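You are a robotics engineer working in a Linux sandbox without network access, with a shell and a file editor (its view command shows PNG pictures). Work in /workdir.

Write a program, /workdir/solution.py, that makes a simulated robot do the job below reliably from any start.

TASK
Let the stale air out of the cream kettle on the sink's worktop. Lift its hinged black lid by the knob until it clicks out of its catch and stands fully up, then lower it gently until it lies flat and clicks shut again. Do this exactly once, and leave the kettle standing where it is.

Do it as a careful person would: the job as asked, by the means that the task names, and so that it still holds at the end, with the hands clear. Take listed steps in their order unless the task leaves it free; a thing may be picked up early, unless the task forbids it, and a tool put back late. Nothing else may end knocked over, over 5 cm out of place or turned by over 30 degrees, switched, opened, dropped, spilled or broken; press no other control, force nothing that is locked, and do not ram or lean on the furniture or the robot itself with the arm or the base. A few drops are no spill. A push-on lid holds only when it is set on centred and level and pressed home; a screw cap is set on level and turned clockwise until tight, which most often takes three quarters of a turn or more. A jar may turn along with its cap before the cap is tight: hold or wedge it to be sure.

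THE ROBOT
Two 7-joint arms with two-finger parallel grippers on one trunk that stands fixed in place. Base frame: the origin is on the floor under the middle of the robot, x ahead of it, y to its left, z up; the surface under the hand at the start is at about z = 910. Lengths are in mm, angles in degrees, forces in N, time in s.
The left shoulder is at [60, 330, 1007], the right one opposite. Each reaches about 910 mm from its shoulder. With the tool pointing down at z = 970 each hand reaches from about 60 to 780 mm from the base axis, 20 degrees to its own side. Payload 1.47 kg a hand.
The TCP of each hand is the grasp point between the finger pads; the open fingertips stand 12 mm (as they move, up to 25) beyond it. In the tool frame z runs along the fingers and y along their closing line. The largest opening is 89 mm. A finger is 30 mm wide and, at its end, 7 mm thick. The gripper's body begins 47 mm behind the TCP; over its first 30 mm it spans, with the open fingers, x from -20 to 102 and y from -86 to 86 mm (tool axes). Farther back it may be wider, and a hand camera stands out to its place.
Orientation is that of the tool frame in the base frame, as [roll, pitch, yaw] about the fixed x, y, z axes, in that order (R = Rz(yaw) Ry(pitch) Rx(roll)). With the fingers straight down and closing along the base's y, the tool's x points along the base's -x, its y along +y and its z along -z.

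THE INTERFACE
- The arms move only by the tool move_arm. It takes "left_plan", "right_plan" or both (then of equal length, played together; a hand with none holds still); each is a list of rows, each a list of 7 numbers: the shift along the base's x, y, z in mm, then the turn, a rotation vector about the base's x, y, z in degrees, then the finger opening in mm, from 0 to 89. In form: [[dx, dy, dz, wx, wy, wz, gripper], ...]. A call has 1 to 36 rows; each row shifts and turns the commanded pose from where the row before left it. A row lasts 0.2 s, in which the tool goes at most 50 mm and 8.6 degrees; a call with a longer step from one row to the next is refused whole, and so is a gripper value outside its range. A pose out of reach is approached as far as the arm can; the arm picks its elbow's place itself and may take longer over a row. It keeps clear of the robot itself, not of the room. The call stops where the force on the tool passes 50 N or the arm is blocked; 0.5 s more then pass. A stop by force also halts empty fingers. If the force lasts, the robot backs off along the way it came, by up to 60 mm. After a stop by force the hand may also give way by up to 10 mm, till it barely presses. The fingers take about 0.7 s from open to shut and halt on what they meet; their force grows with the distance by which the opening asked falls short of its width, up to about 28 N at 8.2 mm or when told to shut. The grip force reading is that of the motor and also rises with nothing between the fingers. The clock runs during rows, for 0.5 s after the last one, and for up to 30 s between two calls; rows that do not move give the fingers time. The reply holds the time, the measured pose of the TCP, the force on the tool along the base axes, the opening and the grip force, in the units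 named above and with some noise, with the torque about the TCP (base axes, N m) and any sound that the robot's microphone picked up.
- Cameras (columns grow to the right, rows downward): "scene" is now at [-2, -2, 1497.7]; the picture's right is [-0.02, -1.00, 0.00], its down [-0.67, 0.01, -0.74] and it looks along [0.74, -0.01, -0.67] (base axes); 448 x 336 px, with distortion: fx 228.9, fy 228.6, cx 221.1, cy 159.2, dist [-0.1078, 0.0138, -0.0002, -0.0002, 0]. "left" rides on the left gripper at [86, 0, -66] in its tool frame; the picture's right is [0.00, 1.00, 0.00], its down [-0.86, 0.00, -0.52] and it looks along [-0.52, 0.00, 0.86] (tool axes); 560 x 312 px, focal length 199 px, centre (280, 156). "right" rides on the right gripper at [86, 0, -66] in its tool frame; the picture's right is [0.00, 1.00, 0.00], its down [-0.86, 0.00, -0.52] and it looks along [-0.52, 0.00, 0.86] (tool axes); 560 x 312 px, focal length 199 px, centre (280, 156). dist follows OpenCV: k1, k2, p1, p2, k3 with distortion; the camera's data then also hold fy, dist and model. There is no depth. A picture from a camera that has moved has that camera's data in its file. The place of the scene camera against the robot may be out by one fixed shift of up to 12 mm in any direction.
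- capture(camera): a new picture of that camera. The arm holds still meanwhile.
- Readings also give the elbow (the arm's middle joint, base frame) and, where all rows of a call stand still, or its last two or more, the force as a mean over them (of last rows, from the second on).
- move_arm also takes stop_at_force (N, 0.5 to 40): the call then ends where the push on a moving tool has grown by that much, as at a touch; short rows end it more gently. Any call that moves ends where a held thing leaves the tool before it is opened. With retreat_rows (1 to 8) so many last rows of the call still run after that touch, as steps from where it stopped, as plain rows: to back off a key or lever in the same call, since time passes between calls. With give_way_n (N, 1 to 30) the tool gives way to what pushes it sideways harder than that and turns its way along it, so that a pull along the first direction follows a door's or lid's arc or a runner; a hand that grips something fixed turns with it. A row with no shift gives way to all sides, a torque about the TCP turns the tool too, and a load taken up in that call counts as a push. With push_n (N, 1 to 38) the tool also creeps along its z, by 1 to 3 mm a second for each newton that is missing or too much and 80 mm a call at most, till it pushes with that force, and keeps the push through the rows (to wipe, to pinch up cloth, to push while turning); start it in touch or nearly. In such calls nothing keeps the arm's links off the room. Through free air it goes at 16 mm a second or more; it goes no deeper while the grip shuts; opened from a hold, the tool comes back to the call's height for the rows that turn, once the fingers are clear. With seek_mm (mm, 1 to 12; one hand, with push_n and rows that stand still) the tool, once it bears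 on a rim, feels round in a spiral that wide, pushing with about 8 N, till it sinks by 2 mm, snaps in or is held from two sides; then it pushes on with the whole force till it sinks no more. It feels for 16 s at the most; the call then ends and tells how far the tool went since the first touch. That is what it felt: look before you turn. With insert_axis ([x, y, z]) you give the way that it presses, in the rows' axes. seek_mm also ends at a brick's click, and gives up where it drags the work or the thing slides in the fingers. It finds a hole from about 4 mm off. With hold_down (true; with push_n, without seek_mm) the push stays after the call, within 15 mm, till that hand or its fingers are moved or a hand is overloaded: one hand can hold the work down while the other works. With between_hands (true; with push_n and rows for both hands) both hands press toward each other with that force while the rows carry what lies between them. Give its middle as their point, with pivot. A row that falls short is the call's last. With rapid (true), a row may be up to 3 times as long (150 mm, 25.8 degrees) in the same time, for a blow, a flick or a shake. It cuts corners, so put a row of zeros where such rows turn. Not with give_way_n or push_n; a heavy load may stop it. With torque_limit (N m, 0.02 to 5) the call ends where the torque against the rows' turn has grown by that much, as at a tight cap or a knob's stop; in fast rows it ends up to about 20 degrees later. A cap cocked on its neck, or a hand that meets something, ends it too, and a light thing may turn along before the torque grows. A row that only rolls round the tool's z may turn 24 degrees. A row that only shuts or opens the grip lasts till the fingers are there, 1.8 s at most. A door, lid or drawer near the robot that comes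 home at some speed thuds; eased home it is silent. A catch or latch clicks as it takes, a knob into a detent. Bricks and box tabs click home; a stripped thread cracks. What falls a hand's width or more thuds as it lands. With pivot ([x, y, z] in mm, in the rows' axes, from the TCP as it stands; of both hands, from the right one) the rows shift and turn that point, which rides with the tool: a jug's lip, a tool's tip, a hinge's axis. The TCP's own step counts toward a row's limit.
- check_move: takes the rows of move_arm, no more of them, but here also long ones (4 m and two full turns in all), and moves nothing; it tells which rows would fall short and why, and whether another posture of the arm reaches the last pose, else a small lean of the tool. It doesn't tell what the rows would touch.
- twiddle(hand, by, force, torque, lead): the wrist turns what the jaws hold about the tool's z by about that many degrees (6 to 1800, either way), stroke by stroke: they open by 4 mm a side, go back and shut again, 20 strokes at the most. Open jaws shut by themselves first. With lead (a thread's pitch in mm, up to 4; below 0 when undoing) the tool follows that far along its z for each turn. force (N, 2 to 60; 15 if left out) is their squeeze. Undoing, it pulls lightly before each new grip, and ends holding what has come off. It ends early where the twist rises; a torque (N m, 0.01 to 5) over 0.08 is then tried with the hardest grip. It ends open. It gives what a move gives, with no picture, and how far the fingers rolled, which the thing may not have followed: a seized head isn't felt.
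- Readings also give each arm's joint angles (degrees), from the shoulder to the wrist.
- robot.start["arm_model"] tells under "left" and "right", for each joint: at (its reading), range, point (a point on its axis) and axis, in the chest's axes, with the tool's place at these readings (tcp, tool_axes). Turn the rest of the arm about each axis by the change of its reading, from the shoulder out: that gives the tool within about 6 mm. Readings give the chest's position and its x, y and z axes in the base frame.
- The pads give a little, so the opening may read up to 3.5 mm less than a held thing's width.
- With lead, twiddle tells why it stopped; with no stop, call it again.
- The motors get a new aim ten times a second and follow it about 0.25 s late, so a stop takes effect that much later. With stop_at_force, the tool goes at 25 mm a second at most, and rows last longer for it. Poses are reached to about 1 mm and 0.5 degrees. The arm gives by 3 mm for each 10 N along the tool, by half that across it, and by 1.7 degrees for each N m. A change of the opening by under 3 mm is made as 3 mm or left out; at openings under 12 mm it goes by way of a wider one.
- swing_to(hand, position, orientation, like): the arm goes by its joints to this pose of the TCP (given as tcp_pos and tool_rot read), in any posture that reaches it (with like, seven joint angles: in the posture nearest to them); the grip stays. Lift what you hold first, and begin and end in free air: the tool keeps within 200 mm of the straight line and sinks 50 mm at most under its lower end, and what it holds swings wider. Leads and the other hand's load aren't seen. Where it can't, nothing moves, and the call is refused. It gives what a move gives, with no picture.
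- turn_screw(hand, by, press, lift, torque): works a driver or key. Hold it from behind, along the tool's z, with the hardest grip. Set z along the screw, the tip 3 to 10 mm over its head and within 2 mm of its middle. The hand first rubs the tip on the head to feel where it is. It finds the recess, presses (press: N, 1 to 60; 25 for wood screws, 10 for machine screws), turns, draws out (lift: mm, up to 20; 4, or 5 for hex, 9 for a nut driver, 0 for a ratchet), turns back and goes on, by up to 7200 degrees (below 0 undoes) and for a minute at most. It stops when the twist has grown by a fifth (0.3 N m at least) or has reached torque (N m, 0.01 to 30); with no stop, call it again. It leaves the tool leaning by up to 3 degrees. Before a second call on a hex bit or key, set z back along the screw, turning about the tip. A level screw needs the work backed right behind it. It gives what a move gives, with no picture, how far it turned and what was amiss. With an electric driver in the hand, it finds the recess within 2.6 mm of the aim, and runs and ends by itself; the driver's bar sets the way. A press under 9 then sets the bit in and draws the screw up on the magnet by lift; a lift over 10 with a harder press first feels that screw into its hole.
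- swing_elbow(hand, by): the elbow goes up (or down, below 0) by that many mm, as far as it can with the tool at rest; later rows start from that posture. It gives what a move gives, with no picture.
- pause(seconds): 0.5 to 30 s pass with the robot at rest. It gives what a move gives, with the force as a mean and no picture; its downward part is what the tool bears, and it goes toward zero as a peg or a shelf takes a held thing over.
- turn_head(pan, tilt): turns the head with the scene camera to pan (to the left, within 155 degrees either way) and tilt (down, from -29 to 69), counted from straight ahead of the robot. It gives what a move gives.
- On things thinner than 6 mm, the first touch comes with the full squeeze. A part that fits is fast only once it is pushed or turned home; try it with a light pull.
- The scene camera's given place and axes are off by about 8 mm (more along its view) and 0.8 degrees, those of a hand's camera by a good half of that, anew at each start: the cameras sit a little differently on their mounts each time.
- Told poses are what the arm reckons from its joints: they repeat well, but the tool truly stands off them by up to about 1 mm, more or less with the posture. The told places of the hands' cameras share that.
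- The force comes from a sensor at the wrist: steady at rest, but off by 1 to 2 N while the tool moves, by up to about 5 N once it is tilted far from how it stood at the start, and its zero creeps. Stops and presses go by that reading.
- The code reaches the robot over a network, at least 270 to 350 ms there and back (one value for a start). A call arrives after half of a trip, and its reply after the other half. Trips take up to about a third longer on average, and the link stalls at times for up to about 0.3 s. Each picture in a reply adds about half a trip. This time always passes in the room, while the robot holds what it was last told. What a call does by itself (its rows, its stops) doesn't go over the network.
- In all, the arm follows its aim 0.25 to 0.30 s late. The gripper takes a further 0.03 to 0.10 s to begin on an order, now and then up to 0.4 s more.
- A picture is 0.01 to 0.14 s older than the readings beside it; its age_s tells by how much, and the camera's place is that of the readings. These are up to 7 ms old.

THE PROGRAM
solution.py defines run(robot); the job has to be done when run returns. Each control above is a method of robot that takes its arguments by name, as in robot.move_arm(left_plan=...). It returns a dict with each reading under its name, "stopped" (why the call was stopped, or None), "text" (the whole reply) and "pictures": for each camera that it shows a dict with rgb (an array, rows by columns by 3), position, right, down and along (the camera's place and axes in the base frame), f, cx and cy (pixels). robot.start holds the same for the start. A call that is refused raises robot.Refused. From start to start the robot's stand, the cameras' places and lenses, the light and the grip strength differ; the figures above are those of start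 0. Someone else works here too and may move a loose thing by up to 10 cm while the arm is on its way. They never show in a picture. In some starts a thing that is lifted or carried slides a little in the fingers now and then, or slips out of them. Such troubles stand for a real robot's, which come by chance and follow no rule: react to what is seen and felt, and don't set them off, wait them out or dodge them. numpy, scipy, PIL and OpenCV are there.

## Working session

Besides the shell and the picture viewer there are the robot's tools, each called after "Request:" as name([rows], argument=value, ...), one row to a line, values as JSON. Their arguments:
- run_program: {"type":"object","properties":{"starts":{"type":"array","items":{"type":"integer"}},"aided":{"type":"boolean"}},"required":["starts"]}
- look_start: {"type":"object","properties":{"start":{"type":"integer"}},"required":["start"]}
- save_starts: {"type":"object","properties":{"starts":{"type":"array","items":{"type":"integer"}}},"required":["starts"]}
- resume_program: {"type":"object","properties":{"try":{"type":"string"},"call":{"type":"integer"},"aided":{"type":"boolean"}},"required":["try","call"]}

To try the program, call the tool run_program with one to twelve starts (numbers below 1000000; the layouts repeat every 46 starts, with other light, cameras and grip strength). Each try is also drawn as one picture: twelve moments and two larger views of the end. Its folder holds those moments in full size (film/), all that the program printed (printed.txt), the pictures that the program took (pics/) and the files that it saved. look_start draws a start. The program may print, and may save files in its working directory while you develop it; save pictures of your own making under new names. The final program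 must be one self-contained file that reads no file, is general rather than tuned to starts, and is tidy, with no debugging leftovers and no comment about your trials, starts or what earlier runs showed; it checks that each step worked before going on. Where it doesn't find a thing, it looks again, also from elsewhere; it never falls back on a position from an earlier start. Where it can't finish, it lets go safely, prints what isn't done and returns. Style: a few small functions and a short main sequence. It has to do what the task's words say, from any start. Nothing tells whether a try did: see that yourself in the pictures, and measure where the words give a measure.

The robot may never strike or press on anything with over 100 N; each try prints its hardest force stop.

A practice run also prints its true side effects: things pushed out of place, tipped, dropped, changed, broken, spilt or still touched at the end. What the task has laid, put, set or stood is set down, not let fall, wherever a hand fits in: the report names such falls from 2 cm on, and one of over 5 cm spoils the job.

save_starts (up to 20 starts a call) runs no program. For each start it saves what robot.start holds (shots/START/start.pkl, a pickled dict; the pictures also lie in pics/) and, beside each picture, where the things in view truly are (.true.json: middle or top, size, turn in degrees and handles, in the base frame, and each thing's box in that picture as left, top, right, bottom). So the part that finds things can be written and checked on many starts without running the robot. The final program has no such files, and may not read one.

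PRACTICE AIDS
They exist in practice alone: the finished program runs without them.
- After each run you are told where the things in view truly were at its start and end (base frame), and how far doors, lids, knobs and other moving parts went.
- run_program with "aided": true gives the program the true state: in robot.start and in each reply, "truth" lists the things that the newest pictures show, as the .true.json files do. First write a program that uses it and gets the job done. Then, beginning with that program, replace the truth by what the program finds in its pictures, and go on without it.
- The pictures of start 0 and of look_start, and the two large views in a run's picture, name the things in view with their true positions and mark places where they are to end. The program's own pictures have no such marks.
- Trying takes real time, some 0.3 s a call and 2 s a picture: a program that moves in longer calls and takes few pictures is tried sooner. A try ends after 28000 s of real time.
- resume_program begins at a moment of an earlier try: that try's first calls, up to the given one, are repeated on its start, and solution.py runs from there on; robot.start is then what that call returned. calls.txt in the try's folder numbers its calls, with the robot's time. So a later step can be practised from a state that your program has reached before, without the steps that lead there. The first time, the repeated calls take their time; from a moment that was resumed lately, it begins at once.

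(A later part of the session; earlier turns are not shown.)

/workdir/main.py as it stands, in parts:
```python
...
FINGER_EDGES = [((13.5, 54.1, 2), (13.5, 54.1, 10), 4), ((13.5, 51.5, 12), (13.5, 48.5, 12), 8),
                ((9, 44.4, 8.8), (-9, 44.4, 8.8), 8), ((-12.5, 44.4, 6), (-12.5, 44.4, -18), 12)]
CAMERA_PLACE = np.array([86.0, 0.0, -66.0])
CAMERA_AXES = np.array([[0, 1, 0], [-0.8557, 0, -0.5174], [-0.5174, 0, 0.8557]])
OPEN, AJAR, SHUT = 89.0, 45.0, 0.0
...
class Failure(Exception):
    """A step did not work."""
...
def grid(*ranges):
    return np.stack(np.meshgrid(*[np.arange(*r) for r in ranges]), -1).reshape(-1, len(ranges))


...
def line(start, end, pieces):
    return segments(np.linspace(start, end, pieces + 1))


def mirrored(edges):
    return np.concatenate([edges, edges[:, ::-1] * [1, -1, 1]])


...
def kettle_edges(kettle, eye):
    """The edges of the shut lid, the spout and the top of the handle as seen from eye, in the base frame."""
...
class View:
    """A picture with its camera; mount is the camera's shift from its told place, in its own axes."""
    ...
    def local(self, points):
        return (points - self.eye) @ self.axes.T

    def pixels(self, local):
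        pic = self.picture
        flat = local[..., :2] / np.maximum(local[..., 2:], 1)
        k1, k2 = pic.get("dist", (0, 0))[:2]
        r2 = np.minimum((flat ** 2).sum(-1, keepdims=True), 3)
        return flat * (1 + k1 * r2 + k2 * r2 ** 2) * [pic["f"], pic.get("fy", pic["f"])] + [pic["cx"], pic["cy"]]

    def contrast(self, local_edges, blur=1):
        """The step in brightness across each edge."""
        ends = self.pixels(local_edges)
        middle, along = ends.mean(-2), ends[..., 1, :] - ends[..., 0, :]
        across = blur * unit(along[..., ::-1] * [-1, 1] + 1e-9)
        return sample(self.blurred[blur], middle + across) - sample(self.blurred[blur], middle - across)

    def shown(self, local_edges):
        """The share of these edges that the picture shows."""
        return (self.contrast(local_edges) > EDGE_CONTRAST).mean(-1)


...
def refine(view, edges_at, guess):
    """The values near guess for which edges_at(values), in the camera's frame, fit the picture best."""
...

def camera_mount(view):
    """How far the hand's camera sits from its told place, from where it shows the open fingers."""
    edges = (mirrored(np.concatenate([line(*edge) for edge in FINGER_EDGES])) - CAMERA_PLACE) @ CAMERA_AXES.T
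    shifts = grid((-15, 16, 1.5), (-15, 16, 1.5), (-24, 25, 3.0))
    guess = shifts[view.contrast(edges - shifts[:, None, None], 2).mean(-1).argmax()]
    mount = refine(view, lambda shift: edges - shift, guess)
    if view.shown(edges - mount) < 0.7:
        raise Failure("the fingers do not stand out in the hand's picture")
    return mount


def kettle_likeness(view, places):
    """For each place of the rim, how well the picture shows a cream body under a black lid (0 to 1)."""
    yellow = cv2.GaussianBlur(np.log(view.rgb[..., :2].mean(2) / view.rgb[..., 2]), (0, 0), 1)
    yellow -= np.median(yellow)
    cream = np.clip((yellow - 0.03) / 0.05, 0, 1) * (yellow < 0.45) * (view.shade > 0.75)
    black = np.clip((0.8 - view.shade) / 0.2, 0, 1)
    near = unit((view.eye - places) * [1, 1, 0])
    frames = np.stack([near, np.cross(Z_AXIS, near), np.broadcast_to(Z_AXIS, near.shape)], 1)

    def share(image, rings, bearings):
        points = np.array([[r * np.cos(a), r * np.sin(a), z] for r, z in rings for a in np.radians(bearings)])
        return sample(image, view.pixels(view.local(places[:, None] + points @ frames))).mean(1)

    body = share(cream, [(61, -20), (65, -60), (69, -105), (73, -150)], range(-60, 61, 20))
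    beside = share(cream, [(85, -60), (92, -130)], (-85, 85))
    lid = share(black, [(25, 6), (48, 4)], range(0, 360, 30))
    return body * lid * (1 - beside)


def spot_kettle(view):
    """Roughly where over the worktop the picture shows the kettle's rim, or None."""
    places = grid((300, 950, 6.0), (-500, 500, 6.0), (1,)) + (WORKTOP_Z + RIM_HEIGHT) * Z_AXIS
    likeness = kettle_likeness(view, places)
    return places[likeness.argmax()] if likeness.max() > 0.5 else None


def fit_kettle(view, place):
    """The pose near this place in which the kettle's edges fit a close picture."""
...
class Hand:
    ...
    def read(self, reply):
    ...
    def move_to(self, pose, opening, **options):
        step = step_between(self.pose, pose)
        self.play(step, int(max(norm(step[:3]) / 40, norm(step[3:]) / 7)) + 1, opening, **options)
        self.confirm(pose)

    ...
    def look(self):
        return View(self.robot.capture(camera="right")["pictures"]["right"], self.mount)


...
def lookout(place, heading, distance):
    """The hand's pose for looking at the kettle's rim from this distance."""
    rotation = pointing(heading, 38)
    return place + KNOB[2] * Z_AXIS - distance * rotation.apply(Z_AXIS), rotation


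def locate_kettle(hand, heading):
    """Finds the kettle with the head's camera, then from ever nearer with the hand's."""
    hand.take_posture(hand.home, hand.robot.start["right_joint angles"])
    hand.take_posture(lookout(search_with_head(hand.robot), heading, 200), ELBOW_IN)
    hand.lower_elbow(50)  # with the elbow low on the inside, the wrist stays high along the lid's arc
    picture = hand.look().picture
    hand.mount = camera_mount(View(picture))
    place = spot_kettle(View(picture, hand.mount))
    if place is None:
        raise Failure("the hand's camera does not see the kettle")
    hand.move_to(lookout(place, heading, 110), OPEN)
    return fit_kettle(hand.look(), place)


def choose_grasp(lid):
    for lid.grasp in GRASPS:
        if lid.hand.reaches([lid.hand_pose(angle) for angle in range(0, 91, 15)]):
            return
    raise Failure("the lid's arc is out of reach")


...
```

Request:
run_program(starts=[142,138,140,50,55,60,79,82,85,88,91,77], aided=true)

```text
start 142: the program ran to its end; ended at 93 s after 44 calls; force stops 0; side effects: none; picture: runs/017_start142/film.png
truly, at the start (base frame, mm): kettle lid middle [649.0, -6.0, 1125.0], turned to -0.0 degrees (shut 0.0, open 82.0); hand brush middle [378.0, 300.0, 949.0], turned -90.0 degrees
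truly, at the end (base frame, mm): kettle lid middle [648.0, -5.0, 1125.0], turned to -0.0 degrees (shut 0.0, open 82.0); kettle middle [647.0, -33.0, 1024.0], turned -90.0 degrees; kettle switch middle [550.0, -57.0, 948.0], turned to 0.0 degrees (shut 0.0, open 14.0); hand brush middle [378.0, 300.0, 949.0], turned -90.0 degrees; kettle base middle [648.0, -2.0, 921.0], turned -90.0 degrees; kettle base plug middle [888.0, -140.0, 1070.0], turned -90.0 degrees
truly, parts that move: kettle lid turns from 0 (shut) to 82 (open) degrees: -0 at the start, -0 to 82 on the way, -0 at the end; kettle switch turns from 0 (shut) to 14 (open) degrees: 0 at the start, 0 to 0 on the way, 0 at the end; top sink unit drawer slides from 0 (shut) to 475 (open) mm: 0 at the start, 0 to 0 on the way, 0 at the end
Done: the lid was fully up and has clicked shut again.

start 138: the program ran to its end; ended at 96 s after 45 calls; force stops 0; side effects: none; picture: runs/017_start138/film.png
truly, at the start (base frame, mm): kettle lid middle [599.0, -56.0, 1125.0], turned to -0.0 degrees (shut 0.0, open 82.0)
truly, at the end (base frame, mm): kettle lid middle [598.0, -55.0, 1125.0], turned to -0.0 degrees (shut 0.0, open 82.0); kettle middle [598.0, -83.0, 1024.0], turned -90.0 degrees; kettle switch middle [502.0, -108.0, 948.0], turned to 0.0 degrees (shut 0.0, open 14.0); kettle base middle [598.0, -52.0, 921.0], turned -90.0 degrees; kettle base plug middle [838.0, -190.0, 1070.0], turned -90.0 degrees
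truly, parts that move: kettle lid turns from 0 (shut) to 82 (open) degrees: -0 at the start, -0 to 82 on the way, -0 at the end; kettle switch turns from 0 (shut) to 14 (open) degrees: 0 at the start, 0 to 0 on the way, 0 at the end; top sink unit drawer slides from 0 (shut) to 475 (open) mm: 0 at the start, 0 to 0 on the way, 0 at the end
Done: the lid was fully up and has clicked shut again.

start 140: the program ran to its end; ended at 94 s after 43 calls; force stops 0; side effects: none; picture: runs/017_start140/film.png
truly, at the start (base frame, mm): kettle lid middle [699.0, -6.0, 1125.0], turned to -0.0 degrees (shut 0.0, open 82.0); hand brush middle [428.0, 299.0, 949.0], turned -90.0 degrees
truly, at the end (base frame, mm): kettle lid middle [699.0, -6.0, 1125.0], turned to -0.0 degrees (shut 0.0, open 82.0); kettle middle [698.0, -34.0, 1024.0], turned -90.0 degrees; kettle switch middle [602.0, -59.0, 948.0], turned to 0.0 degrees (shut 0.0, open 14.0); kettle base middle [698.0, -2.0, 921.0], turned -90.0 degrees; hand brush middle [428.0, 299.0, 949.0], turned -90.0 degrees; kettle base plug middle [938.0, -140.0, 1070.0], turned -90.0 degrees
truly, parts that move: kettle lid turns from 0 (shut) to 82 (open) degrees: -0 at the start, -0 to 82 on the way, -0 at the end; kettle switch turns from 0 (shut) to 14 (open) degrees: 0 at the start, 0 to 0 on the way, 0 at the end; top sink unit drawer slides from 0 (shut) to 475 (open) mm: 0 at the start, 0 to 0 on the way, 0 at the end
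Done: the lid was fully up and has clicked shut again.

start 50: the program ran to its end; ended at 99 s after 45 calls; force stops 0; side effects: none; picture: runs/017_start50/film.png
truly, at the start (base frame, mm): kettle lid middle [649.0, -5.0, 1125.0], turned to -0.0 degrees (shut 0.0, open 82.0); hand brush middle [378.0, 300.0, 949.0], turned -90.0 degrees
truly, at the end (base frame, mm): kettle lid middle [649.0, -5.0, 1125.0], turned to -0.0 degrees (shut 0.0, open 82.0); kettle middle [648.0, -33.0, 1024.0], turned -90.0 degrees; kettle switch middle [552.0, -56.0, 948.0], turned to 0.0 degrees (shut 0.0, open 14.0); hand brush middle [378.0, 300.0, 949.0], turned -90.0 degrees; kettle base middle [648.0, -1.0, 921.0], turned -90.0 degrees; kettle base plug middle [888.0, -140.0, 1070.0], turned -90.0 degrees
truly, parts that move: kettle lid turns from 0 (shut) to 82 (open) degrees: -0 at the start, -0 to 82 on the way, -0 at the end; kettle switch turns from 0 (shut) to 14 (open) degrees: 0 at the start, 0 to 0 on the way, 0 at the end; top sink unit drawer slides from 0 (shut) to 475 (open) mm: 0 at the start, 0 to 0 on the way, 0 at the end
Done: the lid was fully up and has clicked shut again.

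start 55: the program ran to its end; ended at 89 s after 42 calls; force stops 0; side effects: none; picture: runs/017_start55/film.png
truly, at the start (base frame, mm): kettle lid middle [649.0, -6.0, 1125.0], turned to -0.0 degrees (shut 0.0, open 82.0); hand brush middle [378.0, 300.0, 949.0], turned -90.0 degrees
truly, at the end (base frame, mm): kettle lid middle [649.0, -5.0, 1125.0], turned to -0.0 degrees (shut 0.0, open 82.0); kettle middle [648.0, -33.0, 1024.0], turned -90.0 degrees; kettle switch middle [552.0, -58.0, 948.0], turned to 0.0 degrees (shut 0.0, open 14.0); hand brush middle [378.0, 300.0, 949.0], turned -90.0 degrees; kettle base middle [648.0, -2.0, 921.0], turned -90.0 degrees; kettle base plug middle [888.0, -140.0, 1070.0], turned -90.0 degrees
truly, parts that move: kettle lid turns from 0 (shut) to 82 (open) degrees: -0 at the start, -0 to 82 on the way, -0 at the end; kettle switch turns from 0 (shut) to 14 (open) degrees: 0 at the start, 0 to 0 on the way, 0 at the end; top sink unit drawer slides from 0 (shut) to 475 (open) mm: 0 at the start, 0 to 0 on the way, 0 at the end
Done: the lid was fully up and has clicked shut again.

start 60: the program ran to its end; ended at 94 s after 43 calls; force stops 0; side effects: none; picture: runs/017_start60/film.png
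truly, at the start (base frame, mm): kettle lid middle [649.0, -5.0, 1125.0], turned to -0.0 degrees (shut 0.0, open 82.0); hand brush middle [378.0, 300.0, 949.0], turned -90.0 degrees
truly, at the end (base frame, mm): kettle lid middle [648.0, -4.0, 1125.0], turned to -0.0 degrees (shut 0.0, open 82.0); kettle middle [648.0, -32.0, 1024.0], turned -90.0 degrees; kettle switch middle [551.0, -56.0, 948.0], turned to 0.0 degrees (shut 0.0, open 14.0); hand brush middle [378.0, 300.0, 949.0], turned -90.0 degrees; kettle base middle [648.0, -1.0, 921.0], turned -90.0 degrees; kettle base plug middle [888.0, -140.0, 1070.0], turned -90.0 degrees
truly, parts that move: kettle lid turns from 0 (shut) to 82 (open) degrees: -0 at the start, -0 to 82 on the way, -0 at the end; kettle switch turns from 0 (shut) to 14 (open) degrees: 0 at the start, 0 to 0 on the way, 0 at the end; top sink unit drawer slides from 0 (shut) to 475 (open) mm: 0 at the start, 0 to 0 on the way, 0 at the end
Done: the lid was fully up and has clicked shut again.

start 79: the program ran to its end; ended at 91 s after 43 calls; force stops 0; side effects: none; picture: runs/017_start79/film.png
truly, at the start (base frame, mm): kettle lid middle [649.0, -6.0, 1125.0], turned to -0.0 degrees (shut 0.0, open 82.0); hand brush middle [378.0, 300.0, 949.0], turned -90.0 degrees
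truly, at the end (base frame, mm): kettle lid middle [648.0, -5.0, 1125.0], turned to -0.0 degrees (shut 0.0, open 82.0); kettle middle [648.0, -33.0, 1024.0], turned -90.0 degrees; kettle switch middle [551.0, -58.0, 948.0], turned to 0.0 degrees (shut 0.0, open 14.0); kettle base middle [648.0, -2.0, 921.0], turned -90.0 degrees; hand brush middle [378.0, 300.0, 949.0], turned -90.0 degrees; kettle base plug middle [888.0, -140.0, 1070.0], turned -90.0 degrees
truly, parts that move: kettle lid turns from 0 (shut) to 82 (open) degrees: -0 at the start, -0 to 82 on the way, -0 at the end; kettle switch turns from 0 (shut) to 14 (open) degrees: 0 at the start, 0 to 0 on the way, 0 at the end; top sink unit drawer slides from 0 (shut) to 475 (open) mm: 0 at the start, 0 to 0 on the way, 0 at the end
Done: the lid was fully up and has clicked shut again.

start 82: the program ran to its end; ended at 92 s after 43 calls; force stops 0; side effects: none; picture: runs/017_start82/film.png
truly, at the start (base frame, mm): kettle lid middle [649.0, -6.0, 1125.0], turned to -0.0 degrees (shut 0.0, open 82.0); hand brush middle [378.0, 300.0, 949.0], turned -90.0 degrees; kettle switch middle [551.0, -58.0, 948.0], turned to 0.0 degrees (shut 0.0, open 14.0)
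truly, at the end (base frame, mm): kettle lid middle [649.0, -6.0, 1125.0], turned to -0.0 degrees (shut 0.0, open 82.0); kettle middle [648.0, -34.0, 1024.0], turned -90.0 degrees; kettle switch middle [552.0, -58.0, 948.0], turned to 0.0 degrees (shut 0.0, open 14.0); hand brush middle [378.0, 300.0, 949.0], turned -90.0 degrees; kettle base middle [648.0, -2.0, 921.0], turned -90.0 degrees; kettle base plug middle [888.0, -140.0, 1070.0], turned -90.0 degrees
truly, parts that move: kettle lid turns from 0 (shut) to 82 (open) degrees: -0 at the start, -0 to 82 on the way, -0 at the end; kettle switch turns from 0 (shut) to 14 (open) degrees: 0 at the start, 0 to 0 on the way, 0 at the end; top sink unit drawer slides from 0 (shut) to 475 (open) mm: 0 at the start, 0 to 0 on the way, 0 at the end
Done: the lid was fully up and has clicked shut again.

start 85: the program ran to its end; ended at 99 s after 46 calls; force stops 0; side effects: none; picture: runs/017_start85/film.png
truly, at the start (base frame, mm): kettle lid middle [649.0, -6.0, 1125.0], turned to -0.0 degrees (shut 0.0, open 82.0); hand brush middle [378.0, 300.0, 949.0], turned -90.0 degrees; kettle switch middle [551.0, -58.0, 948.0], turned to 0.0 degrees (shut 0.0, open 14.0)
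truly, at the end (base frame, mm): kettle lid middle [649.0, -4.0, 1125.0], turned to -0.0 degrees (shut 0.0, open 82.0); kettle middle [648.0, -32.0, 1024.0], turned -90.0 degrees; kettle switch middle [552.0, -56.0, 948.0], turned to 0.0 degrees (shut 0.0, open 14.0); kettle base middle [648.0, -1.0, 921.0], turned -90.0 degrees; hand brush middle [378.0, 300.0, 949.0], turned -90.0 degrees; kettle base plug middle [888.0, -140.0, 1070.0], turned -90.0 degrees
truly, parts that move: kettle lid turns from 0 (shut) to 82 (open) degrees: -0 at the start, -0 to 82 on the way, -0 at the end; kettle switch turns from 0 (shut) to 14 (open) degrees: 0 at the start, 0 to 0 on the way, 0 at the end; top sink unit drawer slides from 0 (shut) to 475 (open) mm: 0 at the start, 0 to 0 on the way, 0 at the end
Done: the lid was fully up and has clicked shut again.

start 88: the program ran to its end; ended at 106 s after 51 calls; force stops 0; side effects: none; picture: runs/017_start88/film.png
truly, at the start (base frame, mm): kettle lid middle [649.0, -6.0, 1125.0], turned to -0.0 degrees (shut 0.0, open 82.0); hand brush middle [378.0, 300.0, 949.0], turned -90.0 degrees; kettle switch middle [551.0, -58.0, 948.0], turned to 0.0 degrees (shut 0.0, open 14.0)
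truly, at the end (base frame, mm): kettle lid middle [649.0, -7.0, 1125.0], turned to -0.0 degrees (shut 0.0, open 82.0); kettle middle [648.0, -35.0, 1024.0], turned -90.0 degrees; kettle switch middle [552.0, -59.0, 948.0], turned to 0.0 degrees (shut 0.0, open 14.0); kettle base middle [648.0, -3.0, 921.0], turned -90.0 degrees; hand brush middle [378.0, 300.0, 949.0], turned -90.0 degrees; kettle base plug middle [888.0, -140.0, 1070.0], turned -90.0 degrees
truly, parts that move: kettle lid turns from 0 (shut) to 82 (open) degrees: -0 at the start, -0 to 82 on the way, -0 at the end; kettle switch turns from 0 (shut) to 14 (open) degrees: 0 at the start, 0 to 0 on the way, 0 at the end; top sink unit drawer slides from 0 (shut) to 475 (open) mm: 0 at the start, 0 to 0 on the way, 0 at the end
Could not take the knob: the fingers do not stand out in the hand's picture.
Done: the lid was fully up and has clicked shut again.

start 91: the program ran to its end; ended at 90 s after 43 calls; force stops 0; side effects: none; picture: runs/017_start91/film.png
truly, at the start (base frame, mm): kettle lid middle [649.0, -6.0, 1125.0], turned to -0.0 degrees (shut 0.0, open 82.0); hand brush middle [378.0, 300.0, 949.0], turned -90.0 degrees; kettle switch middle [551.0, -58.0, 948.0], turned to 0.0 degrees (shut 0.0, open 14.0)
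truly, at the end (base frame, mm): kettle lid middle [649.0, -6.0, 1125.0], turned to -0.0 degrees (shut 0.0, open 82.0); kettle middle [648.0, -34.0, 1024.0], turned -90.0 degrees; kettle switch middle [552.0, -58.0, 948.0], turned to 0.0 degrees (shut 0.0, open 14.0); hand brush middle [378.0, 300.0, 949.0], turned -90.0 degrees; kettle base middle [648.0, -2.0, 921.0], turned -90.0 degrees; kettle base plug middle [888.0, -140.0, 1070.0], turned -90.0 degrees
truly, parts that move: kettle lid turns from 0 (shut) to 82 (open) degrees: -0 at the start, -0 to 82 on the way, -0 at the end; kettle switch turns from 0 (shut) to 14 (open) degrees: 0 at the start, 0 to 0 on the way, 0 at the end; top sink unit drawer slides from 0 (shut) to 475 (open) mm: 0 at the start, 0 to 0 on the way, 0 at the end
Done: the lid was fully up and has clicked shut again.

start 77: the program ran to its end; ended at 91 s after 42 calls; force stops 0; side effects: none; picture: runs/017_start77/film.png
truly, at the start (base frame, mm): kettle lid middle [699.0, -6.0, 1125.0], turned to -0.0 degrees (shut 0.0, open 82.0); hand brush middle [428.0, 299.0, 949.0], turned -90.0 degrees
truly, at the end (base frame, mm): kettle lid middle [699.0, -6.0, 1125.0], turned to -0.0 degrees (shut 0.0, open 82.0); kettle middle [698.0, -34.0, 1024.0], turned -90.0 degrees; kettle switch middle [602.0, -58.0, 948.0], turned to 0.0 degrees (shut 0.0, open 14.0); kettle base middle [698.0, -2.0, 921.0], turned -90.0 degrees; hand brush middle [428.0, 299.0, 949.0], turned -90.0 degrees; kettle base plug middle [938.0, -140.0, 1070.0], turned -90.0 degrees
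truly, parts that move: kettle lid turns from 0 (shut) to 82 (open) degrees: -0 at the start, -0 to 82 on the way, -0 at the end; kettle switch turns from 0 (shut) to 14 (open) degrees: 0 at the start, 0 to 0 on the way, 0 at the end; top sink unit drawer slides from 0 (shut) to 475 (open) mm: 0 at the start, 0 to 0 on the way, 0 at the end
Done: the lid was fully up and has clicked shut again.
```

```bash
cd /workdir && cp main.py solution.py; python3 summ.py 'runs/017_*'; cut -c1-170 runs/017_start142/log.txt; grep -l thud runs/017_*/log.txt
```

```text
017_start138 Fgrip [-0.1 -0.5  0. ] w 23.4 Fmax 9.8 lag 0.1..2.6 top 85.0 end -0.2 click@ [0.5] |J1| 68 |J3| 77 |J5| 122 J6 42 |J7| 47 elb 1248 wristz 1219 q0 [-68 -37  76 101  45  50 -13] ['[ 598.02  -51.43 1125.02   90.19]', '0.89', '1.0']
017_start140 Fgrip [-0.6  1.3  0.4] w 23.5 Fmax 2.4 lag 0.0..0.7 top 82.7 end -0.0 click@ [0.6] |J1| 112 |J3| 115 |J5| 125 J6 45 |J7| 45 elb 1203 wristz 1218 q0 [-104  -46   99   69   52   59  -10] ['[ 6.99090e+02 -6.30000e-01  1.12274e+03  9.03700e+01]', '0.91', '1.0']
017_start142 Fgrip [-0.4  0.3  0.2] w 23.5 Fmax 8.0 lag -0.6..1.7 top 84.0 end -0.7 click@ [0.1] |J1| 88 |J3| 94 |J5| 123 J6 20 |J7| 52 elb 1232 wristz 1229 q0 [-88 -39  94  84  43  52  -7] ['[ 649.02   -1.91 1123.36   89.82]', '0.77', '0.98']
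017_start50 Fgrip [-0.3  1.7  0.5] w 23.6 Fmax 8.2 lag -1.3..1.6 top 83.9 end -1.5 click@ [-1.5] |J1| 88 |J3| 100 |J5| 116 J6 24 |J7| 65 elb 1233 wristz 1240 q0 [-88 -38  95  84  42  51  -7] ['[ 649.45   -2.59 1122.92   90.06]', '0.86', '0.98']
017_start55 Fgrip [ 1.7 -3.4  0.9] w 23.7 Fmax 3.9 lag -0.3..1.2 top 83.2 end 0.7 click@ [1.2] |J1| 88 |J3| 92 |J5| 122 J6 36 |J7| 53 elb 1223 wristz 1227 q0 [-88 -42  91  84  48  54  -9] ['[ 648.58   -1.27 1121.6    90.27]', '0.82', '1.0']
017_start60 Fgrip [ 0.  -2.7 -0.3] w 23.7 Fmax 5.2 lag -0.2..0.7 top 82.9 end -0.7 click@ [-0.0] |J1| 88 |J3| 92 |J5| 122 J6 34 |J7| 52 elb 1221 wristz 1228 q0 [-88 -43  90  84  49  55  -9] ['[ 6.48460e+02 -4.60000e-01  1.12169e+03  9.00300e+01]', '0.89', '1.0']
017_start77 Fgrip [0.5 0.4 1.4] w 23.5 Fmax 3.7 lag -0.3..0.1 top 82.1 end -0.8 click@ [-0.2] |J1| 112 |J3| 115 |J5| 124 J6 44 |J7| 45 elb 1204 wristz 1222 q0 [-103  -46   99   70   51   58   -9] ['[ 698.94   -2.27 1121.04   90.31]', '0.68', '0.98']
017_start79 Fgrip [ 1.1 -1.9  0.6] w 23.6 Fmax 2.7 lag 0.2..1.8 top 83.9 end 1.0 click@ [1.5] |J1| 88 |J3| 91 |J5| 122 J6 21 |J7| 53 elb 1223 wristz 1225 q0 [-88 -42  91  83  49  55 -10] ['[ 6.47820e+02 -1.11000e+00  1.12205e+03  9.05700e+01]', '0.59', '1.0']
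017_start82 Fgrip [-0.2  0.6  0.2] w 23.7 Fmax 4.0 lag 0.0..0.4 top 82.6 end -0.0 click@ [0.4] |J1| 88 |J3| 92 |J5| 122 J6 34 |J7| 52 elb 1222 wristz 1228 q0 [-88 -42  91  84  48  54  -9] ['[ 649.45   -2.53 1121.94   89.75]', '0.77', '1.0']
017_start85 Fgrip [-0.3 -2.4 -0.3] w 23.4 Fmax 11.7 lag -0.2..2.1 top 84.8 end -1.0 click@ [0.6] |J1| 88 |J3| 92 |J5| 123 J6 34 |J7| 52 elb 1223 wristz 1228 q0 [-88 -42  92  83  47  54  -8] ['[ 650.36   -1.74 1123.16   89.92]', '0.89', '0.98']
017_start88 Fgrip [0.4 2.5 0.6] w 23.5 Fmax 6.9 lag -0.3..0.8 top 83.2 end -0.4 click@ [0.7] |J1| 88 |J3| 88 |J5| 124 J6 40 |J7| 51 elb 1209 wristz 1226 q0 [-88 -47  87  83  54  57 -11] ['[ 648.66   -2.86 1121.44   89.35]', '0.77', '0.98']
017_start91 Fgrip [-0.3  0.5  0.2] w 23.5 Fmax 5.2 lag 0.0..1.7 top 83.8 end 0.7 click@ [1.6] |J1| 88 |J3| 94 |J5| 122 J6 20 |J7| 53 elb 1228 wristz 1225 q0 [-88 -40  93  83  45  53  -8] ['[ 6.49770e+02 -7.60000e-01  1.12382e+03  9.02100e+01]', '0.86', '0.98']
0.0 [ 290 -138 1308] F [0. 0. 0.] 88.7  [-0.0] [  42  -14   -2   72    0  123 -139] 1303  
3.2 [ 290 -138 1308] F [ 0.  -0.1  0.1] 88.7  [-0.0] [  42  -14   -2   72    0  123 -139] 1304  
5.0 [ 290 -138 1308] F [ 0.1 -0.1  0.1] 88.7  [-0.0] [  42  -14   -2   72    0  123 -139] 1304  
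spot_kettle [ 612.   -2. 1122.]
11.1 [ 457  -30 1270] F [-0.4 -1.  -0.4] 88.7  [-0.0] [-24 -41  46 113  19  46  12] 1250  
12.7 [ 457  -29 1272] F [-0.3 -0.5 -0.3] 88.7  [-0.0] [-24 -42  46 112  19  47  12] 1249  
14.2 [ 457  -29 1272] F [-0.4 -0.3 -0.1] 88.7  [-0.0] [-40 -55  49 110  42  55  -2] 1205  
camera_mount [-1.86  0.97 -0.04]
spot_kettle [ 654.   -2. 1122.]
17.6 [ 569  -17 1216] F [-0.7 -0.6 -0.3] 88.7  [-0.0] [-58 -44  69 105  46  42  -5] 1228  
fit_kettle [ 649.02   -1.91 1123.36   89.82]
22.8 [ 614    2 1203] F [-0.2 -0.4  0.3] 44.7  ang -0.1 M 0.09 [-0.0] [-80 -36  87  85  40  56  -5] 1244  
26.2 [ 644   10 1165] F [-0.3 -0.3  0.1] 44.7  ang -0.1 M 0.06 [-0.0] [-88 -39  94  84  43  52  -7] 1232  
lid_shown 0.77
29.2 [ 644   10 1165] F [-0.4  0.3  0.2] 23.5  ang -0.2 M 0.02 [-0.0] [-88 -39  94  84  43  52  -7] 1232  
31.4 [ 645    4 1174] F [-0.1 -1.7  0.1] 23.5  ang 7.0 M -0.00 [7.3] [-87 -35  94  87  47  50  -8] 1244  
34.7 [ 644  -13 1192] F [-0.2 -0.8  0.8] 23.5  ang 24.6 M -0.05 [24.6] [-82 -24  94  95  57  41 -13] 1272  
38.0 [ 645  -35 1204] F [-0.3 -2.2 -0.7] 23.5  ang 41.8 M -0.05 [41.7] [-77 -11  94 102  69  32 -22] 1293  
41.2 [ 645  -60 1209] F [ 0.1 -2.  -3.8] 23.5  ang 59.3 M -0.09 [59.1] [-61  -5  78 107  93  33 -38] 1299  
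44.4 [ 644  -85 1206] F [ 0.2 -1.2 -6.8] 23.5  ang 76.5 M -0.02 [76.2] [-58  -6  69 113 116  46 -49] 1299  
46.1 [ 644  -86 1206] F [-0.8 -1.2 -6.2] 23.5  ang 77.6 M -0.02 [77.2] [-58  -6  69 114 117  46 -50] 1300  
47.7 [ 645  -88 1205] F [-1.  -1.5 -5.2] 23.5  ang 78.7 M -0.05 [78.3] [-58  -5  69 114 118  47 -50] 1301  
49.4 [ 644  -89 1205] F [ 0.8 -1.4 -5.6] 23.5  ang 79.8 M 0.01 [79.4] [-58  -5  68 115 120  48 -51] 1301  
51.0 [ 644  -90 1204] F [-0.2 -0.6 -6.3] 23.5  ang 80.6 M -0.02 [80.1] [-58  -5  68 115 120  49 -51] 1301  
52.7 [ 644  -92 1204] F [-0.9 -0.7 -6.5] 23.5  ang 81.7 M 0.00 [81.2] [-58  -5  68 116 121  50 -51] 1301  
54.3 [ 644  -93 1203] F [ 0.   0.3 -6.2] 23.5  ang 82.6 M -0.04 [82.0] [-58  -5  68 116 122  50 -52] 1300  
55.9 [ 644  -93 1203] F [-0.7  1.7 -5.6] 23.5  ang 83.7 M -0.25 [82.0] [-58  -4  67 116 123  51 -52] 1301  
59.8 [ 644  -93 1203] F [-0.6  2.1 -5.9] 23.5  ang 84.0 M -0.12 [82.0] [-58  -4  67 116 123  51 -52] 1300  
63.2 [ 644  -67 1208] F [-0.6  1.  -7.9] 23.5  ang 64.9 M -0.06 [63.2] [-57  -5  72 109 101  36 -42] 1300  
66.7 [ 644  -40 1206] F [ 0.4 -1.2 -6.4] 23.5  ang 45.5 M -0.04 [44.9] [-55   3  82 105  57  20 -18] 1298  
70.1 [ 645  -16 1194] F [-0.4 -2.1 -3.2] 23.5  ang 26.5 M 0.06 [26.2] [-32   8  62 100   5  25  18] 1293  
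73.5 [ 645    4 1175] F [-0.3 -2.2 -1.7] 23.5  ang 6.8 M 0.01 [7.4] [-12  15  50  88 -28  42  35] 1282  
75.2 [ 644    5 1174] F [ 2.4 -1.1 -1.4] 23.5  ang 5.9 M 0.04 [6.5] [-11  15  50  88 -29  43  35] 1281  
76.9 [ 644    6 1172] F [ 0.1 -1.9 -1.2] 23.5  ang 4.8 M 0.03 [5.4] [-10  15  49  87 -30  44  35] 1280  
78.5 [ 644    7 1171] F [-0.6 -1.5 -2. ] 23.5  ang 3.9 M 0.03 [4.5] [ -9  16  49  86 -31  46  36] 1278  
80.2 [ 644    8 1170] F [-1.  -1.8 -2.2] 23.5  ang 3.1 M 0.03 [3.7] [ -8  16  48  86 -32  47  36] 1279  
81.8 [ 644    8 1169] F [ 2.  -1.1 -0.5] 23.5  ang 2.1 M 0.04 [2.6] [ -8  16  48  86 -34  47  36] 1277  
83.5 [ 644    9 1168] F [-0.3 -2.1 -1.1] 23.5  ang 1.0 M 0.03 [1.5] [ -7  17  48  85 -35  48  36] 1277  
85.1 [ 644   10 1167] F [-0.8 -1.5 -1.9] 23.5  ang 0.1 M 0.03 [0.7] [ -6  17  47  84 -36  49  37] 1276 click 
86.7 [ 644   10 1166] F [-0.4 -1.4 -0.4] 23.5  ang -0.7 M 0.18 [-0.0] [ -5  18  47  84 -36  50  37] 1276  
89.8 [ 644   10 1166] F [-0.3 -0.6  0.2] 44.4  ang -0.6 M 0.11 [-0.0] [ -5  18  47  84 -36  50  37] 1275  
92.5 [ 550  -11 1278] F [-0.2 -0.4  0. ] 44.4  ang -1.1 M 0.11 [-0.0] [-11  -1  49  83 -17  62  26] 1300  
lid_shown 0.98
```

```bash
cd /workdir && ls runs/017_start88/pics; grep -n "camera_mount\|spot_k" runs/017_start88/log.txt; cat > t_mount.py <<'E'
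import glob,json,sys,numpy as np
from PIL import Image
import main as m
def load(p):
    d=json.load(open(p[:-4]+'.json')); d={k:(np.array(v) if isinstance(v,list) else v) for k,v in d.items()}; d['rgb']=np.array(Image.open(p).convert('RGB')); return d
edges=(m.mirrored(np.concatenate([m.line(*e) for e in m.FINGER_EDGES]))-m.CAMERA_PLACE)@m.CAMERA_AXES.T
def mount(view):
    shifts=m.grid((-15,16,1.5),(-15,16,1.5),(-24,25,3.0))
    g=shifts[view.contrast(edges-shifts[:,None,None],2).mean(-1).argmax()]
    mo=m.refine(view,lambda s:edges-s,g)
    return mo,view.shown(edges-mo),view.contrast(edges-mo)
if __name__=='__main__':
  for r in sorted(glob.glob(sys.argv[1])):
    ps=sorted(glob.glob(r+'/pics/*_right.png'))
    out=[]
    for p in ps[:4 if '88' in r else 3]:
        mo,s,c=mount(m.View(load(p))); out.append('%s %s %.2f'%(p.split('/')[-1][:3],np.round(mo,1),s))
    print(r[5:],' | '.join(out))
E
python3 t_mount.py 'runs/01[567]_*'
```

```text
000_left.json
000_left.png
000_right.json
000_right.png
000_scene.json
000_scene.png
006_scene.json
006_scene.png
011_right.json
011_right.png
016_scene.json
016_scene.png
021_right.json
021_right.png
023_right.json
023_right.png
029_right.json
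029_right.png
066_right.json
066_right.png
4:spot_kettle [ 636.   -2. 1122.]
10:spot_kettle [ 636.   -2. 1122.]
14:camera_mount [-6.31  3.63  1.64]
15:spot_kettle [ 654.   -2. 1122.]
015_start0 000 [ -3.8  -2.4 -15.7] 0.64 | 011 [ -3.1  -2.  -13.6] 0.94 | 013 [ -3.1  -2.  -13.6] 1.00
015_start1 000 [ -1.   -4.3 -10.5] 0.69 | 011 [ 1.6 -2.7 -3.7] 1.00 | 013 [ 1.6 -2.7 -3.6] 1.00
015_start3 000 [5.7 2.  4. ] 0.53 | 011 [5.6 2.4 3.2] 0.98 | 013 [5.5 2.  3.4] 1.00
015_start30 000 [-3.4  2.  -3.7] 0.53 | 011 [-4.5  1.1 -6.3] 0.94 | 013 [-4.6  1.2 -6.3] 1.00
015_start34 000 [ 4.9 -2.  -3.7] 0.53 | 011 [ 4.4 -1.9 -5. ] 0.94 | 013 [ 4.4 -1.9 -5. ] 1.00
015_start36 000 [1.5 6.1 2.5] 0.55 | 011 [-0.5  4.8 -2.5] 0.94 | 013 [-0.5  4.6 -2.3] 0.97
016_start1003 000 [1.3 3.2 2.2] 0.50 | 011 [0.5 2.9 0.2] 0.94 | 013 [0.5 2.9 0.3] 1.00
016_start138 000 [4.1 2.8 2.7] 0.59 | 011 [4.  3.2 2.1] 0.95 | 013 [3.9 3.2 2.2] 1.00
016_start139 000 [ 5.6 -6.   1.2] 0.61 | 011 [ 4.4 -7.2 -2. ] 0.94 | 013 [ 4.5 -7.2 -2.2] 1.00
016_start140 000 [-13.2   2.2 -25. ] 0.53 | 011 [-3.   5.4 -4. ] 0.89 | 013 [-3.   5.4 -3.6] 0.88
016_start141 000 [ 0.2 -6.  -1.7] 0.48 | 011 [ 0.5 -5.4 -1.3] 0.97 | 013 [ 0.5 -5.4 -1.2] 1.00
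016_start142 000 [-1.4  1.   1.3] 0.52 | 011 [-1.8  0.9 -0.1] 0.94 | 013 [-1.8  1.  -0.1] 1.00
016_start2027 000 [6.9 1.7 4.7] 0.38 | 011 [ 3.4 -2.6 -5.7] 1.00 | 013 [ 3.4 -2.6 -5.8] 1.00
016_start3110 000 [-1.9  5.3 -4.1] 0.52 | 011 [-2.9  4.8 -7.2] 0.94 | 013 [-3.   4.9 -7. ] 1.00
016_start4567 000 [ 0.4 -2.7 -6. ] 0.48 | 011 [ 1.2 -2.7 -3.7] 0.97 | 014 [ 1.2 -2.7 -3.8] 1.00
016_start5891 000 [2.5 1.7 2.3] 0.55 | 011 [-1.3 -1.5 -8.2] 0.94 | 013 [-1.3 -1.5 -8.3] 1.00
016_start70123 000 [ 5.  -2.   4.2] 0.58 | 011 [ 4.9 -2.   3.8] 0.95 | 013 [ 4.9 -2.   3.8] 1.00
016_start812345 000 [ 0.5 -4.5 -8.8] 0.53 | 011 [  0.1  -4.3 -10.1] 0.95 | 013 [  0.1  -4.4 -10.1] 1.00
017_start138 000 [4.1 2.8 2.7] 0.59 | 011 [4.  3.2 2.2] 0.95 | 013 [4.  3.2 2.3] 1.00
017_start140 000 [-13.2   2.2 -25. ] 0.53 | 011 [-3.   5.4 -4. ] 0.89 | 013 [-3.   5.4 -3.6] 1.00
017_start142 000 [-1.4  1.   1.3] 0.52 | 011 [-1.9  1.  -0. ] 0.95 | 013 [-1.8  1.  -0.1] 1.00
017_start50 000 [-2.7  2.1 -3.7] 0.52 | 011 [-3.   2.  -4.6] 0.94 | 013 [-3.   2.  -4.4] 1.00
017_start55 000 [  0.1  -3.2 -11. ] 0.48 | 011 [ 0.8 -2.8 -9.1] 0.98 | 013 [ 0.8 -2.8 -9.1] 1.00
017_start60 000 [ 4.7  1.3 -5.3] 0.50 | 011 [ 4.6  1.6 -6.1] 1.00 | 013 [ 4.6  1.3 -5.8] 1.00
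017_start77 000 [ 2.9 -2.4 -2.4] 0.55 | 011 [ 2.8 -2.5 -2.7] 1.00 | 013 [ 2.8 -2.5 -2.6] 1.00
017_start79 000 [ 1.4 -0.2  7.3] 0.69 | 011 [ 1.8 -0.1  8.1] 0.92 | 013 [ 1.8 -0.   8.2] 1.00
017_start82 000 [2.4 4.4 6.1] 0.55 | 011 [0.9 3.7 2.3] 0.94 | 013 [0.9 3.8 2.4] 1.00
017_start85 000 [  2.3   0.3 -10.5] 0.50 | 011 [ 3.2  0.8 -7.9] 0.95 | 013 [ 3.3  0.9 -7.8] 0.95
017_start88 000 [-3.9  3.   6.3] 0.52 | 011 [-5.7  3.3 -0. ] 0.69 | 021 [-6.3  3.6  1.6] 0.70 | 023 [-5.9  2.5  1.3] 0.97
017_start91 000 [ -1.9  -4.7 -18. ] 0.69 | 011 [  0.6  -3.2 -11. ] 0.94 | 013 [  0.6  -3.2 -11.1] 1.00
```

```bash
cd /workdir && cmp main.py solution.py && cat > t_mv.py <<'E'
import numpy as np, cv2, main as m
from t_mount import *
from PIL import Image
ims=[]
for p in ['runs/017_start88/pics/011_right.png','runs/017_start88/pics/021_right.png','runs/017_start88/pics/023_right.png','runs/017_start82/pics/011_right.png']:
    v=m.View(load(p)); mo,s,c=mount(v); print(p,np.round(mo,1),s); print(np.round(c,2))
    im=cv2.resize(v.picture['rgb'],None,fx=1.5,fy=1.5,interpolation=cv2.INTER_CUBIC)
    for e,k in zip(v.pixels(edges-mo),c):
        a=((e.mean(0)+.5)*1.5).astype(int); cv2.circle(im,tuple(int(x) for x in a),1,(0,255,0) if k>0.05 else (255,0,0),-1)
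    ims.append(im)
Image.fromarray(np.vstack([np.hstack(ims[:2]),np.hstack(ims[2:])])).save('pics/mount88.png')
E
python3 t_mv.py
```

```text
runs/017_start88/pics/011_right.png [-5.7  3.3 -0. ] 0.6875
[ 0.01  0.03  0.03  0.01 -0.03 -0.02 -0.02 -0.01 -0.01 -0.01 -0.01 -0.01
  0.01  0.01  0.01 -0.    0.02  0.02  0.04  0.02  0.56  0.59  0.62  0.62
  0.64  0.63  0.62  0.67  0.65  0.61  0.61  0.42  0.43  0.45  0.43  0.42
  0.44  0.44  0.44  0.44  0.44  0.45  0.46  0.48  0.43  0.45  0.45  0.43
  0.45  0.48  0.48  0.47  0.48  0.5   0.49  0.49  0.49  0.51  0.52  0.52
  0.51  0.54  0.5   0.49]
runs/017_start88/pics/021_right.png [-6.3  3.6  1.6] 0.703125
[-0.02 -0.    0.    0.   -0.02 -0.03 -0.03 -0.01  0.02  0.09  0.15  0.16
  0.42  0.45  0.48  0.47  0.49  0.49  0.5   0.51  0.19  0.16  0.03 -0.
  0.   -0.   -0.01 -0.    0.01  0.02  0.02  0.02  0.36  0.36  0.38  0.39
  0.44  0.44  0.44  0.44  0.45  0.46  0.47  0.49  0.45  0.47  0.46  0.46
  0.48  0.5   0.5   0.48  0.52  0.5   0.49  0.49  0.48  0.5   0.53  0.49
  0.48  0.48  0.45  0.48]
runs/017_start88/pics/023_right.png [-5.9  2.5  1.3] 0.96875
[0.25 0.26 0.28 0.29 0.4  0.4  0.41 0.43 0.44 0.45 0.45 0.44 0.02 0.02
 0.08 0.12 0.35 0.44 0.44 0.47 0.52 0.52 0.52 0.54 0.5  0.49 0.5  0.48
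 0.45 0.45 0.45 0.45 0.43 0.44 0.42 0.42 0.07 0.07 0.08 0.08 0.09 0.1
 0.11 0.12 0.28 0.28 0.29 0.31 0.32 0.34 0.36 0.38 0.43 0.43 0.44 0.46
 0.5  0.48 0.48 0.49 0.49 0.49 0.47 0.46]
runs/017_start82/pics/011_right.png [0.9 3.7 2.3] 0.9375
[ 0.05 -0.04 -0.06 -0.06  0.4   0.43  0.45  0.45  0.45  0.45  0.45  0.44
  0.46  0.47  0.48  0.5   0.52  0.51  0.49  0.51  0.57  0.55  0.52  0.59
  0.56  0.57  0.6   0.59  0.61  0.64  0.59  0.59  0.39  0.4   0.37  0.37
  0.31  0.31  0.32  0.33  0.34  0.35  0.35  0.35  0.38  0.4   0.41  0.4
  0.41  0.42  0.43  0.43  0.44  0.45  0.49  0.48  0.47  0.48  0.52  0.5
  0.5   0.52  0.47  0.44]
```

View /workdir/pics/mount88.png

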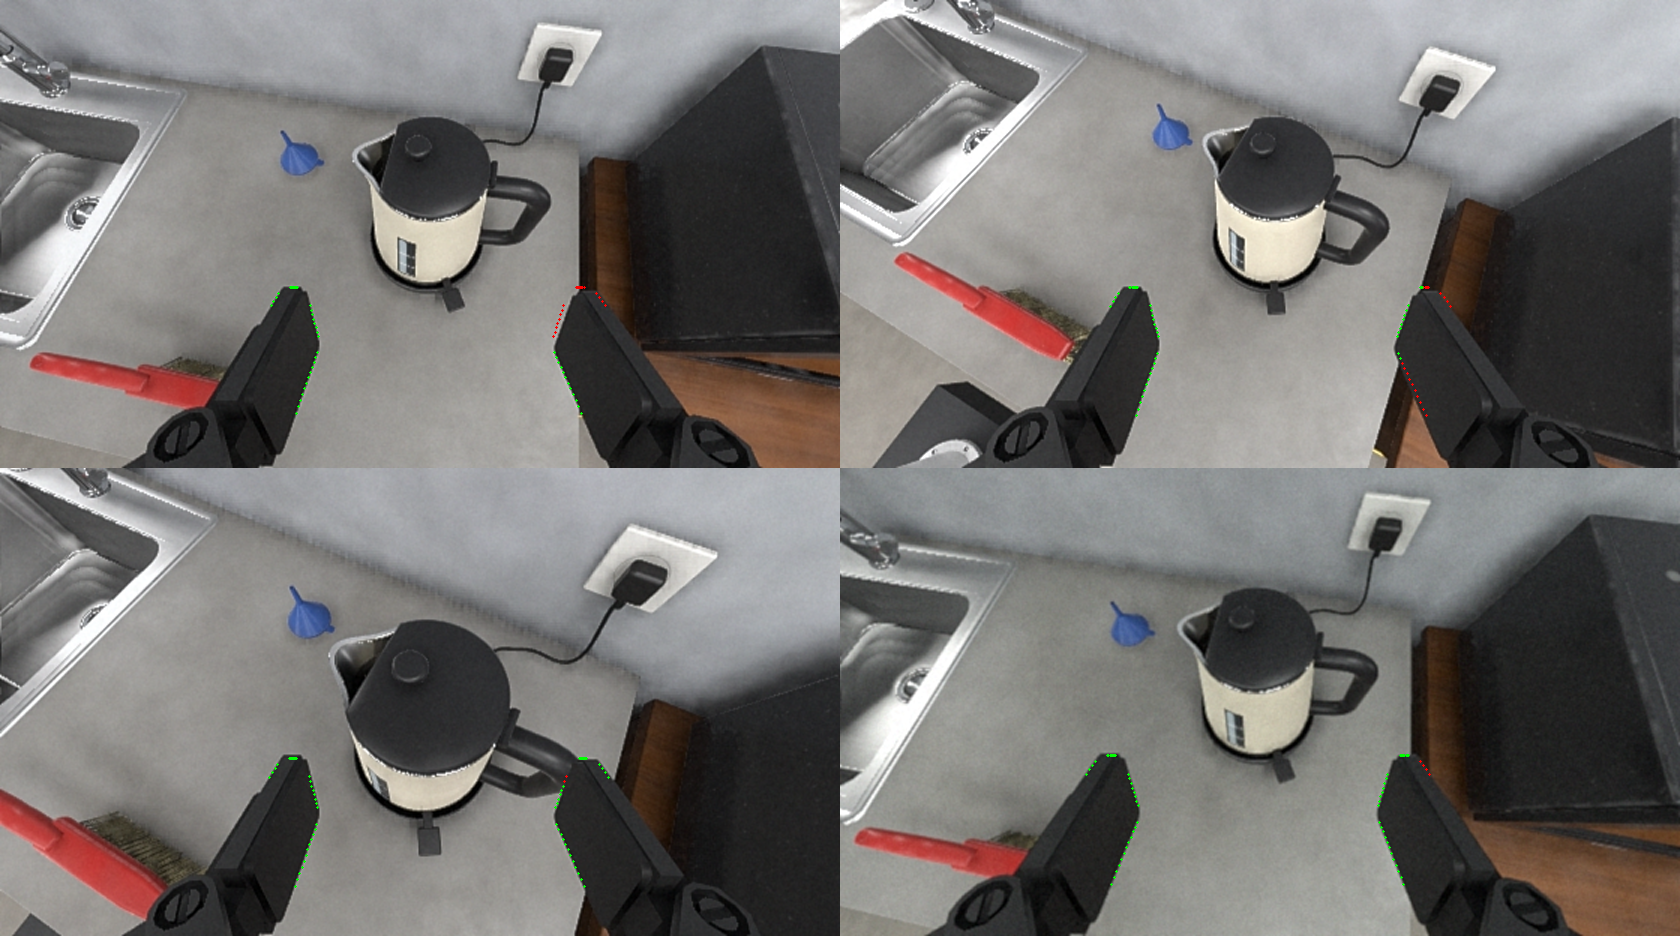

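```bash
cd /workdir && python3 - <<'E'
s=open('main.py').read()
old=s[s.index('def camera_mount(view):'):s.index('def kettle_likeness')]
new='''def camera_mount(views):
    """How far the hand's camera sits from its told place, from the view that shows the open fingers best."""
    edges = (mirrored(np.concatenate([line(*edge) for edge in FINGER_EDGES])) - CAMERA_PLACE) @ CAMERA_AXES.T
    shifts = grid((-15, 16, 1.5), (-15, 16, 1.5), (-24, 25, 3.0))
    fits = []
    for view in views:
        guess = shifts[view.contrast(edges - shifts[:, None, None], 2).mean(-1).argmax()]
        mount = refine(view, lambda shift: edges - shift, guess)
        fits.append((view.shown(edges - mount), *mount))
    share, *mount = max(fits)
    if share < 0.7:
        raise Failure("the fingers do not stand out in the hand's pictures")
    return np.array(mount)


'''
s=s.replace(old,new)
old=s[s.index('    picture = hand.look().picture\n'):s.index('def choose_grasp')]
new='''    far = hand.look()
    place = spot_kettle(far)
    if place is None:
        raise Failure("the hand's camera does not see the kettle")
    hand.move_to(lookout(place, heading, 110), OPEN)
    near = hand.look()
    hand.mount = camera_mount([far, near])
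    return fit_kettle(View(near.picture, hand.mount), place)


'''
s=s.replace(old,new)
open('main.py','w').write(s)
E
cat > t_new.py <<'E'
import glob,re,numpy as np, main as m
from t_mount import load
from multiprocessing import Pool
P={0:(598,-52),1:(648,-52),2:(698,-2),3:(648,48),4:(648,-2)}
def true(s):
    s%=46
    return P[s%5] if s<30 else {30:P[1],31:P[2],34:P[2],32:P[3],35:P[3]}.get(s,P[4])
def one(r):
    s=int(r.split('start')[1]); ps=sorted(glob.glob(r+'/pics/*_right.png'))
    a,b=(ps[1],ps[3]) if s==88 else ps[1:3]
    far,near=m.View(load(a)),m.View(load(b)); t=np.r_[true(s),1122,90]
    place=m.spot_kettle(far); mo=m.camera_mount([far,near]); v=m.View(near.picture,mo)
    k=m.fit_kettle(v,place)
    return '%s rough err %s fit err %s shown %.2f'%(r[5:],place-t[:3],np.round(k-t,1),v.shown(v.local(m.kettle_edges(k,v.eye))))
if __name__=='__main__':
    with Pool(4) as p: print('\n'.join(p.map(one,sorted(glob.glob('runs/01[567]_*')))))
E
python3 t_new.py
```

```text
015_start0 rough err [ 2. -4.  0.] fit err [ 1.1 -0.3 -0.3  0.4] shown 0.96
015_start1 rough err [0. 2. 0.] fit err [ 1.5  0.8 -0.1  0. ] shown 0.99
015_start3 rough err [ 6. 10.  0.] fit err [1.2 0.7 1.3 0. ] shown 0.99
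015_start30 rough err [ 6. -4.  0.] fit err [ 1.5 -0.7 -0.7  0.3] shown 0.99
015_start34 rough err [-2.  6.  0.] fit err [ 1.  -0.1  2.6 -0.2] shown 0.99
015_start36 rough err [12.  0.  0.] fit err [1.3 0.3 0.4 0.6] shown 0.99
016_start1003 rough err [6. 0. 0.] fit err [ 0.5 -0.5  0.5  0.3] shown 0.99
016_start138 rough err [2. 8. 0.] fit err [0.1 0.5 2.9 0.2] shown 0.99
016_start139 rough err [-6.  2.  0.] fit err [ 0.8  0.6 -1.2  0.2] shown 0.99
016_start140 rough err [4. 0. 0.] fit err [1.1 1.3 1.  0.3] shown 0.99
016_start141 rough err [ 0. -2.  0.] fit err [2.5 0.5 0.4 0.1] shown 0.99
016_start142 rough err [ 6. -6.  0.] fit err [ 1.1 -0.1  1.3 -0.2] shown 0.96
016_start2027 rough err [0. 4. 0.] fit err [1.3 1.8 0.6 0.5] shown 0.99
016_start3110 rough err [ 0. -2.  0.] fit err [0.3 1.4 0.8 0.4] shown 0.98
016_start4567 rough err [0. 4. 0.] fit err [0.6 2.5 0.2 0.4] shown 0.99
016_start5891 rough err [ 0. -2.  0.] fit err [ 0.5  0.1 -1.9 -0. ] shown 0.99
016_start70123 rough err [0. 6. 0.] fit err [ 2.3  1.3  0.3 -0.3] shown 0.99
016_start812345 rough err [-2.  0.  0.] fit err [ 2.1 -0.9  0.3 -0.4] shown 0.95
017_start138 rough err [8. 8. 0.] fit err [0.  0.6 2.9 0.2] shown 0.99
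017_start140 rough err [4. 0. 0.] fit err [1.2 1.5 0.3 0.4] shown 0.99
017_start142 rough err [ 6. -6.  0.] fit err [ 1.   0.   1.4 -0.2] shown 0.98
017_start50 rough err [ 6. -6.  0.] fit err [ 1.5 -0.5  0.8  0.1] shown 0.99
017_start55 rough err [0. 0. 0.] fit err [ 0.6  0.7 -0.4  0.3] shown 0.99
017_start60 rough err [6. 6. 0.] fit err [ 0.5  1.5 -0.3  0. ] shown 0.96
017_start77 rough err [-2.  0.  0.] fit err [ 0.9 -0.3 -1.1  0.3] shown 0.99
017_start79 rough err [-12.   0.   0.] fit err [-0.2  0.9 -0.1  0.6] shown 0.99
017_start82 rough err [-6.  0.  0.] fit err [ 1.5 -0.6 -0.1 -0.2] shown 0.98
017_start85 rough err [6. 6. 0.] fit err [ 2.4  0.2  1.  -0.1] shown 0.99
017_start88 rough err [ 6. -6.  0.] fit err [ 1.7 -0.8  0.1 -0.7] shown 0.98
017_start91 rough err [0. 6. 0.] fit err [1.8 1.2 1.8 0.2] shown 0.99
```

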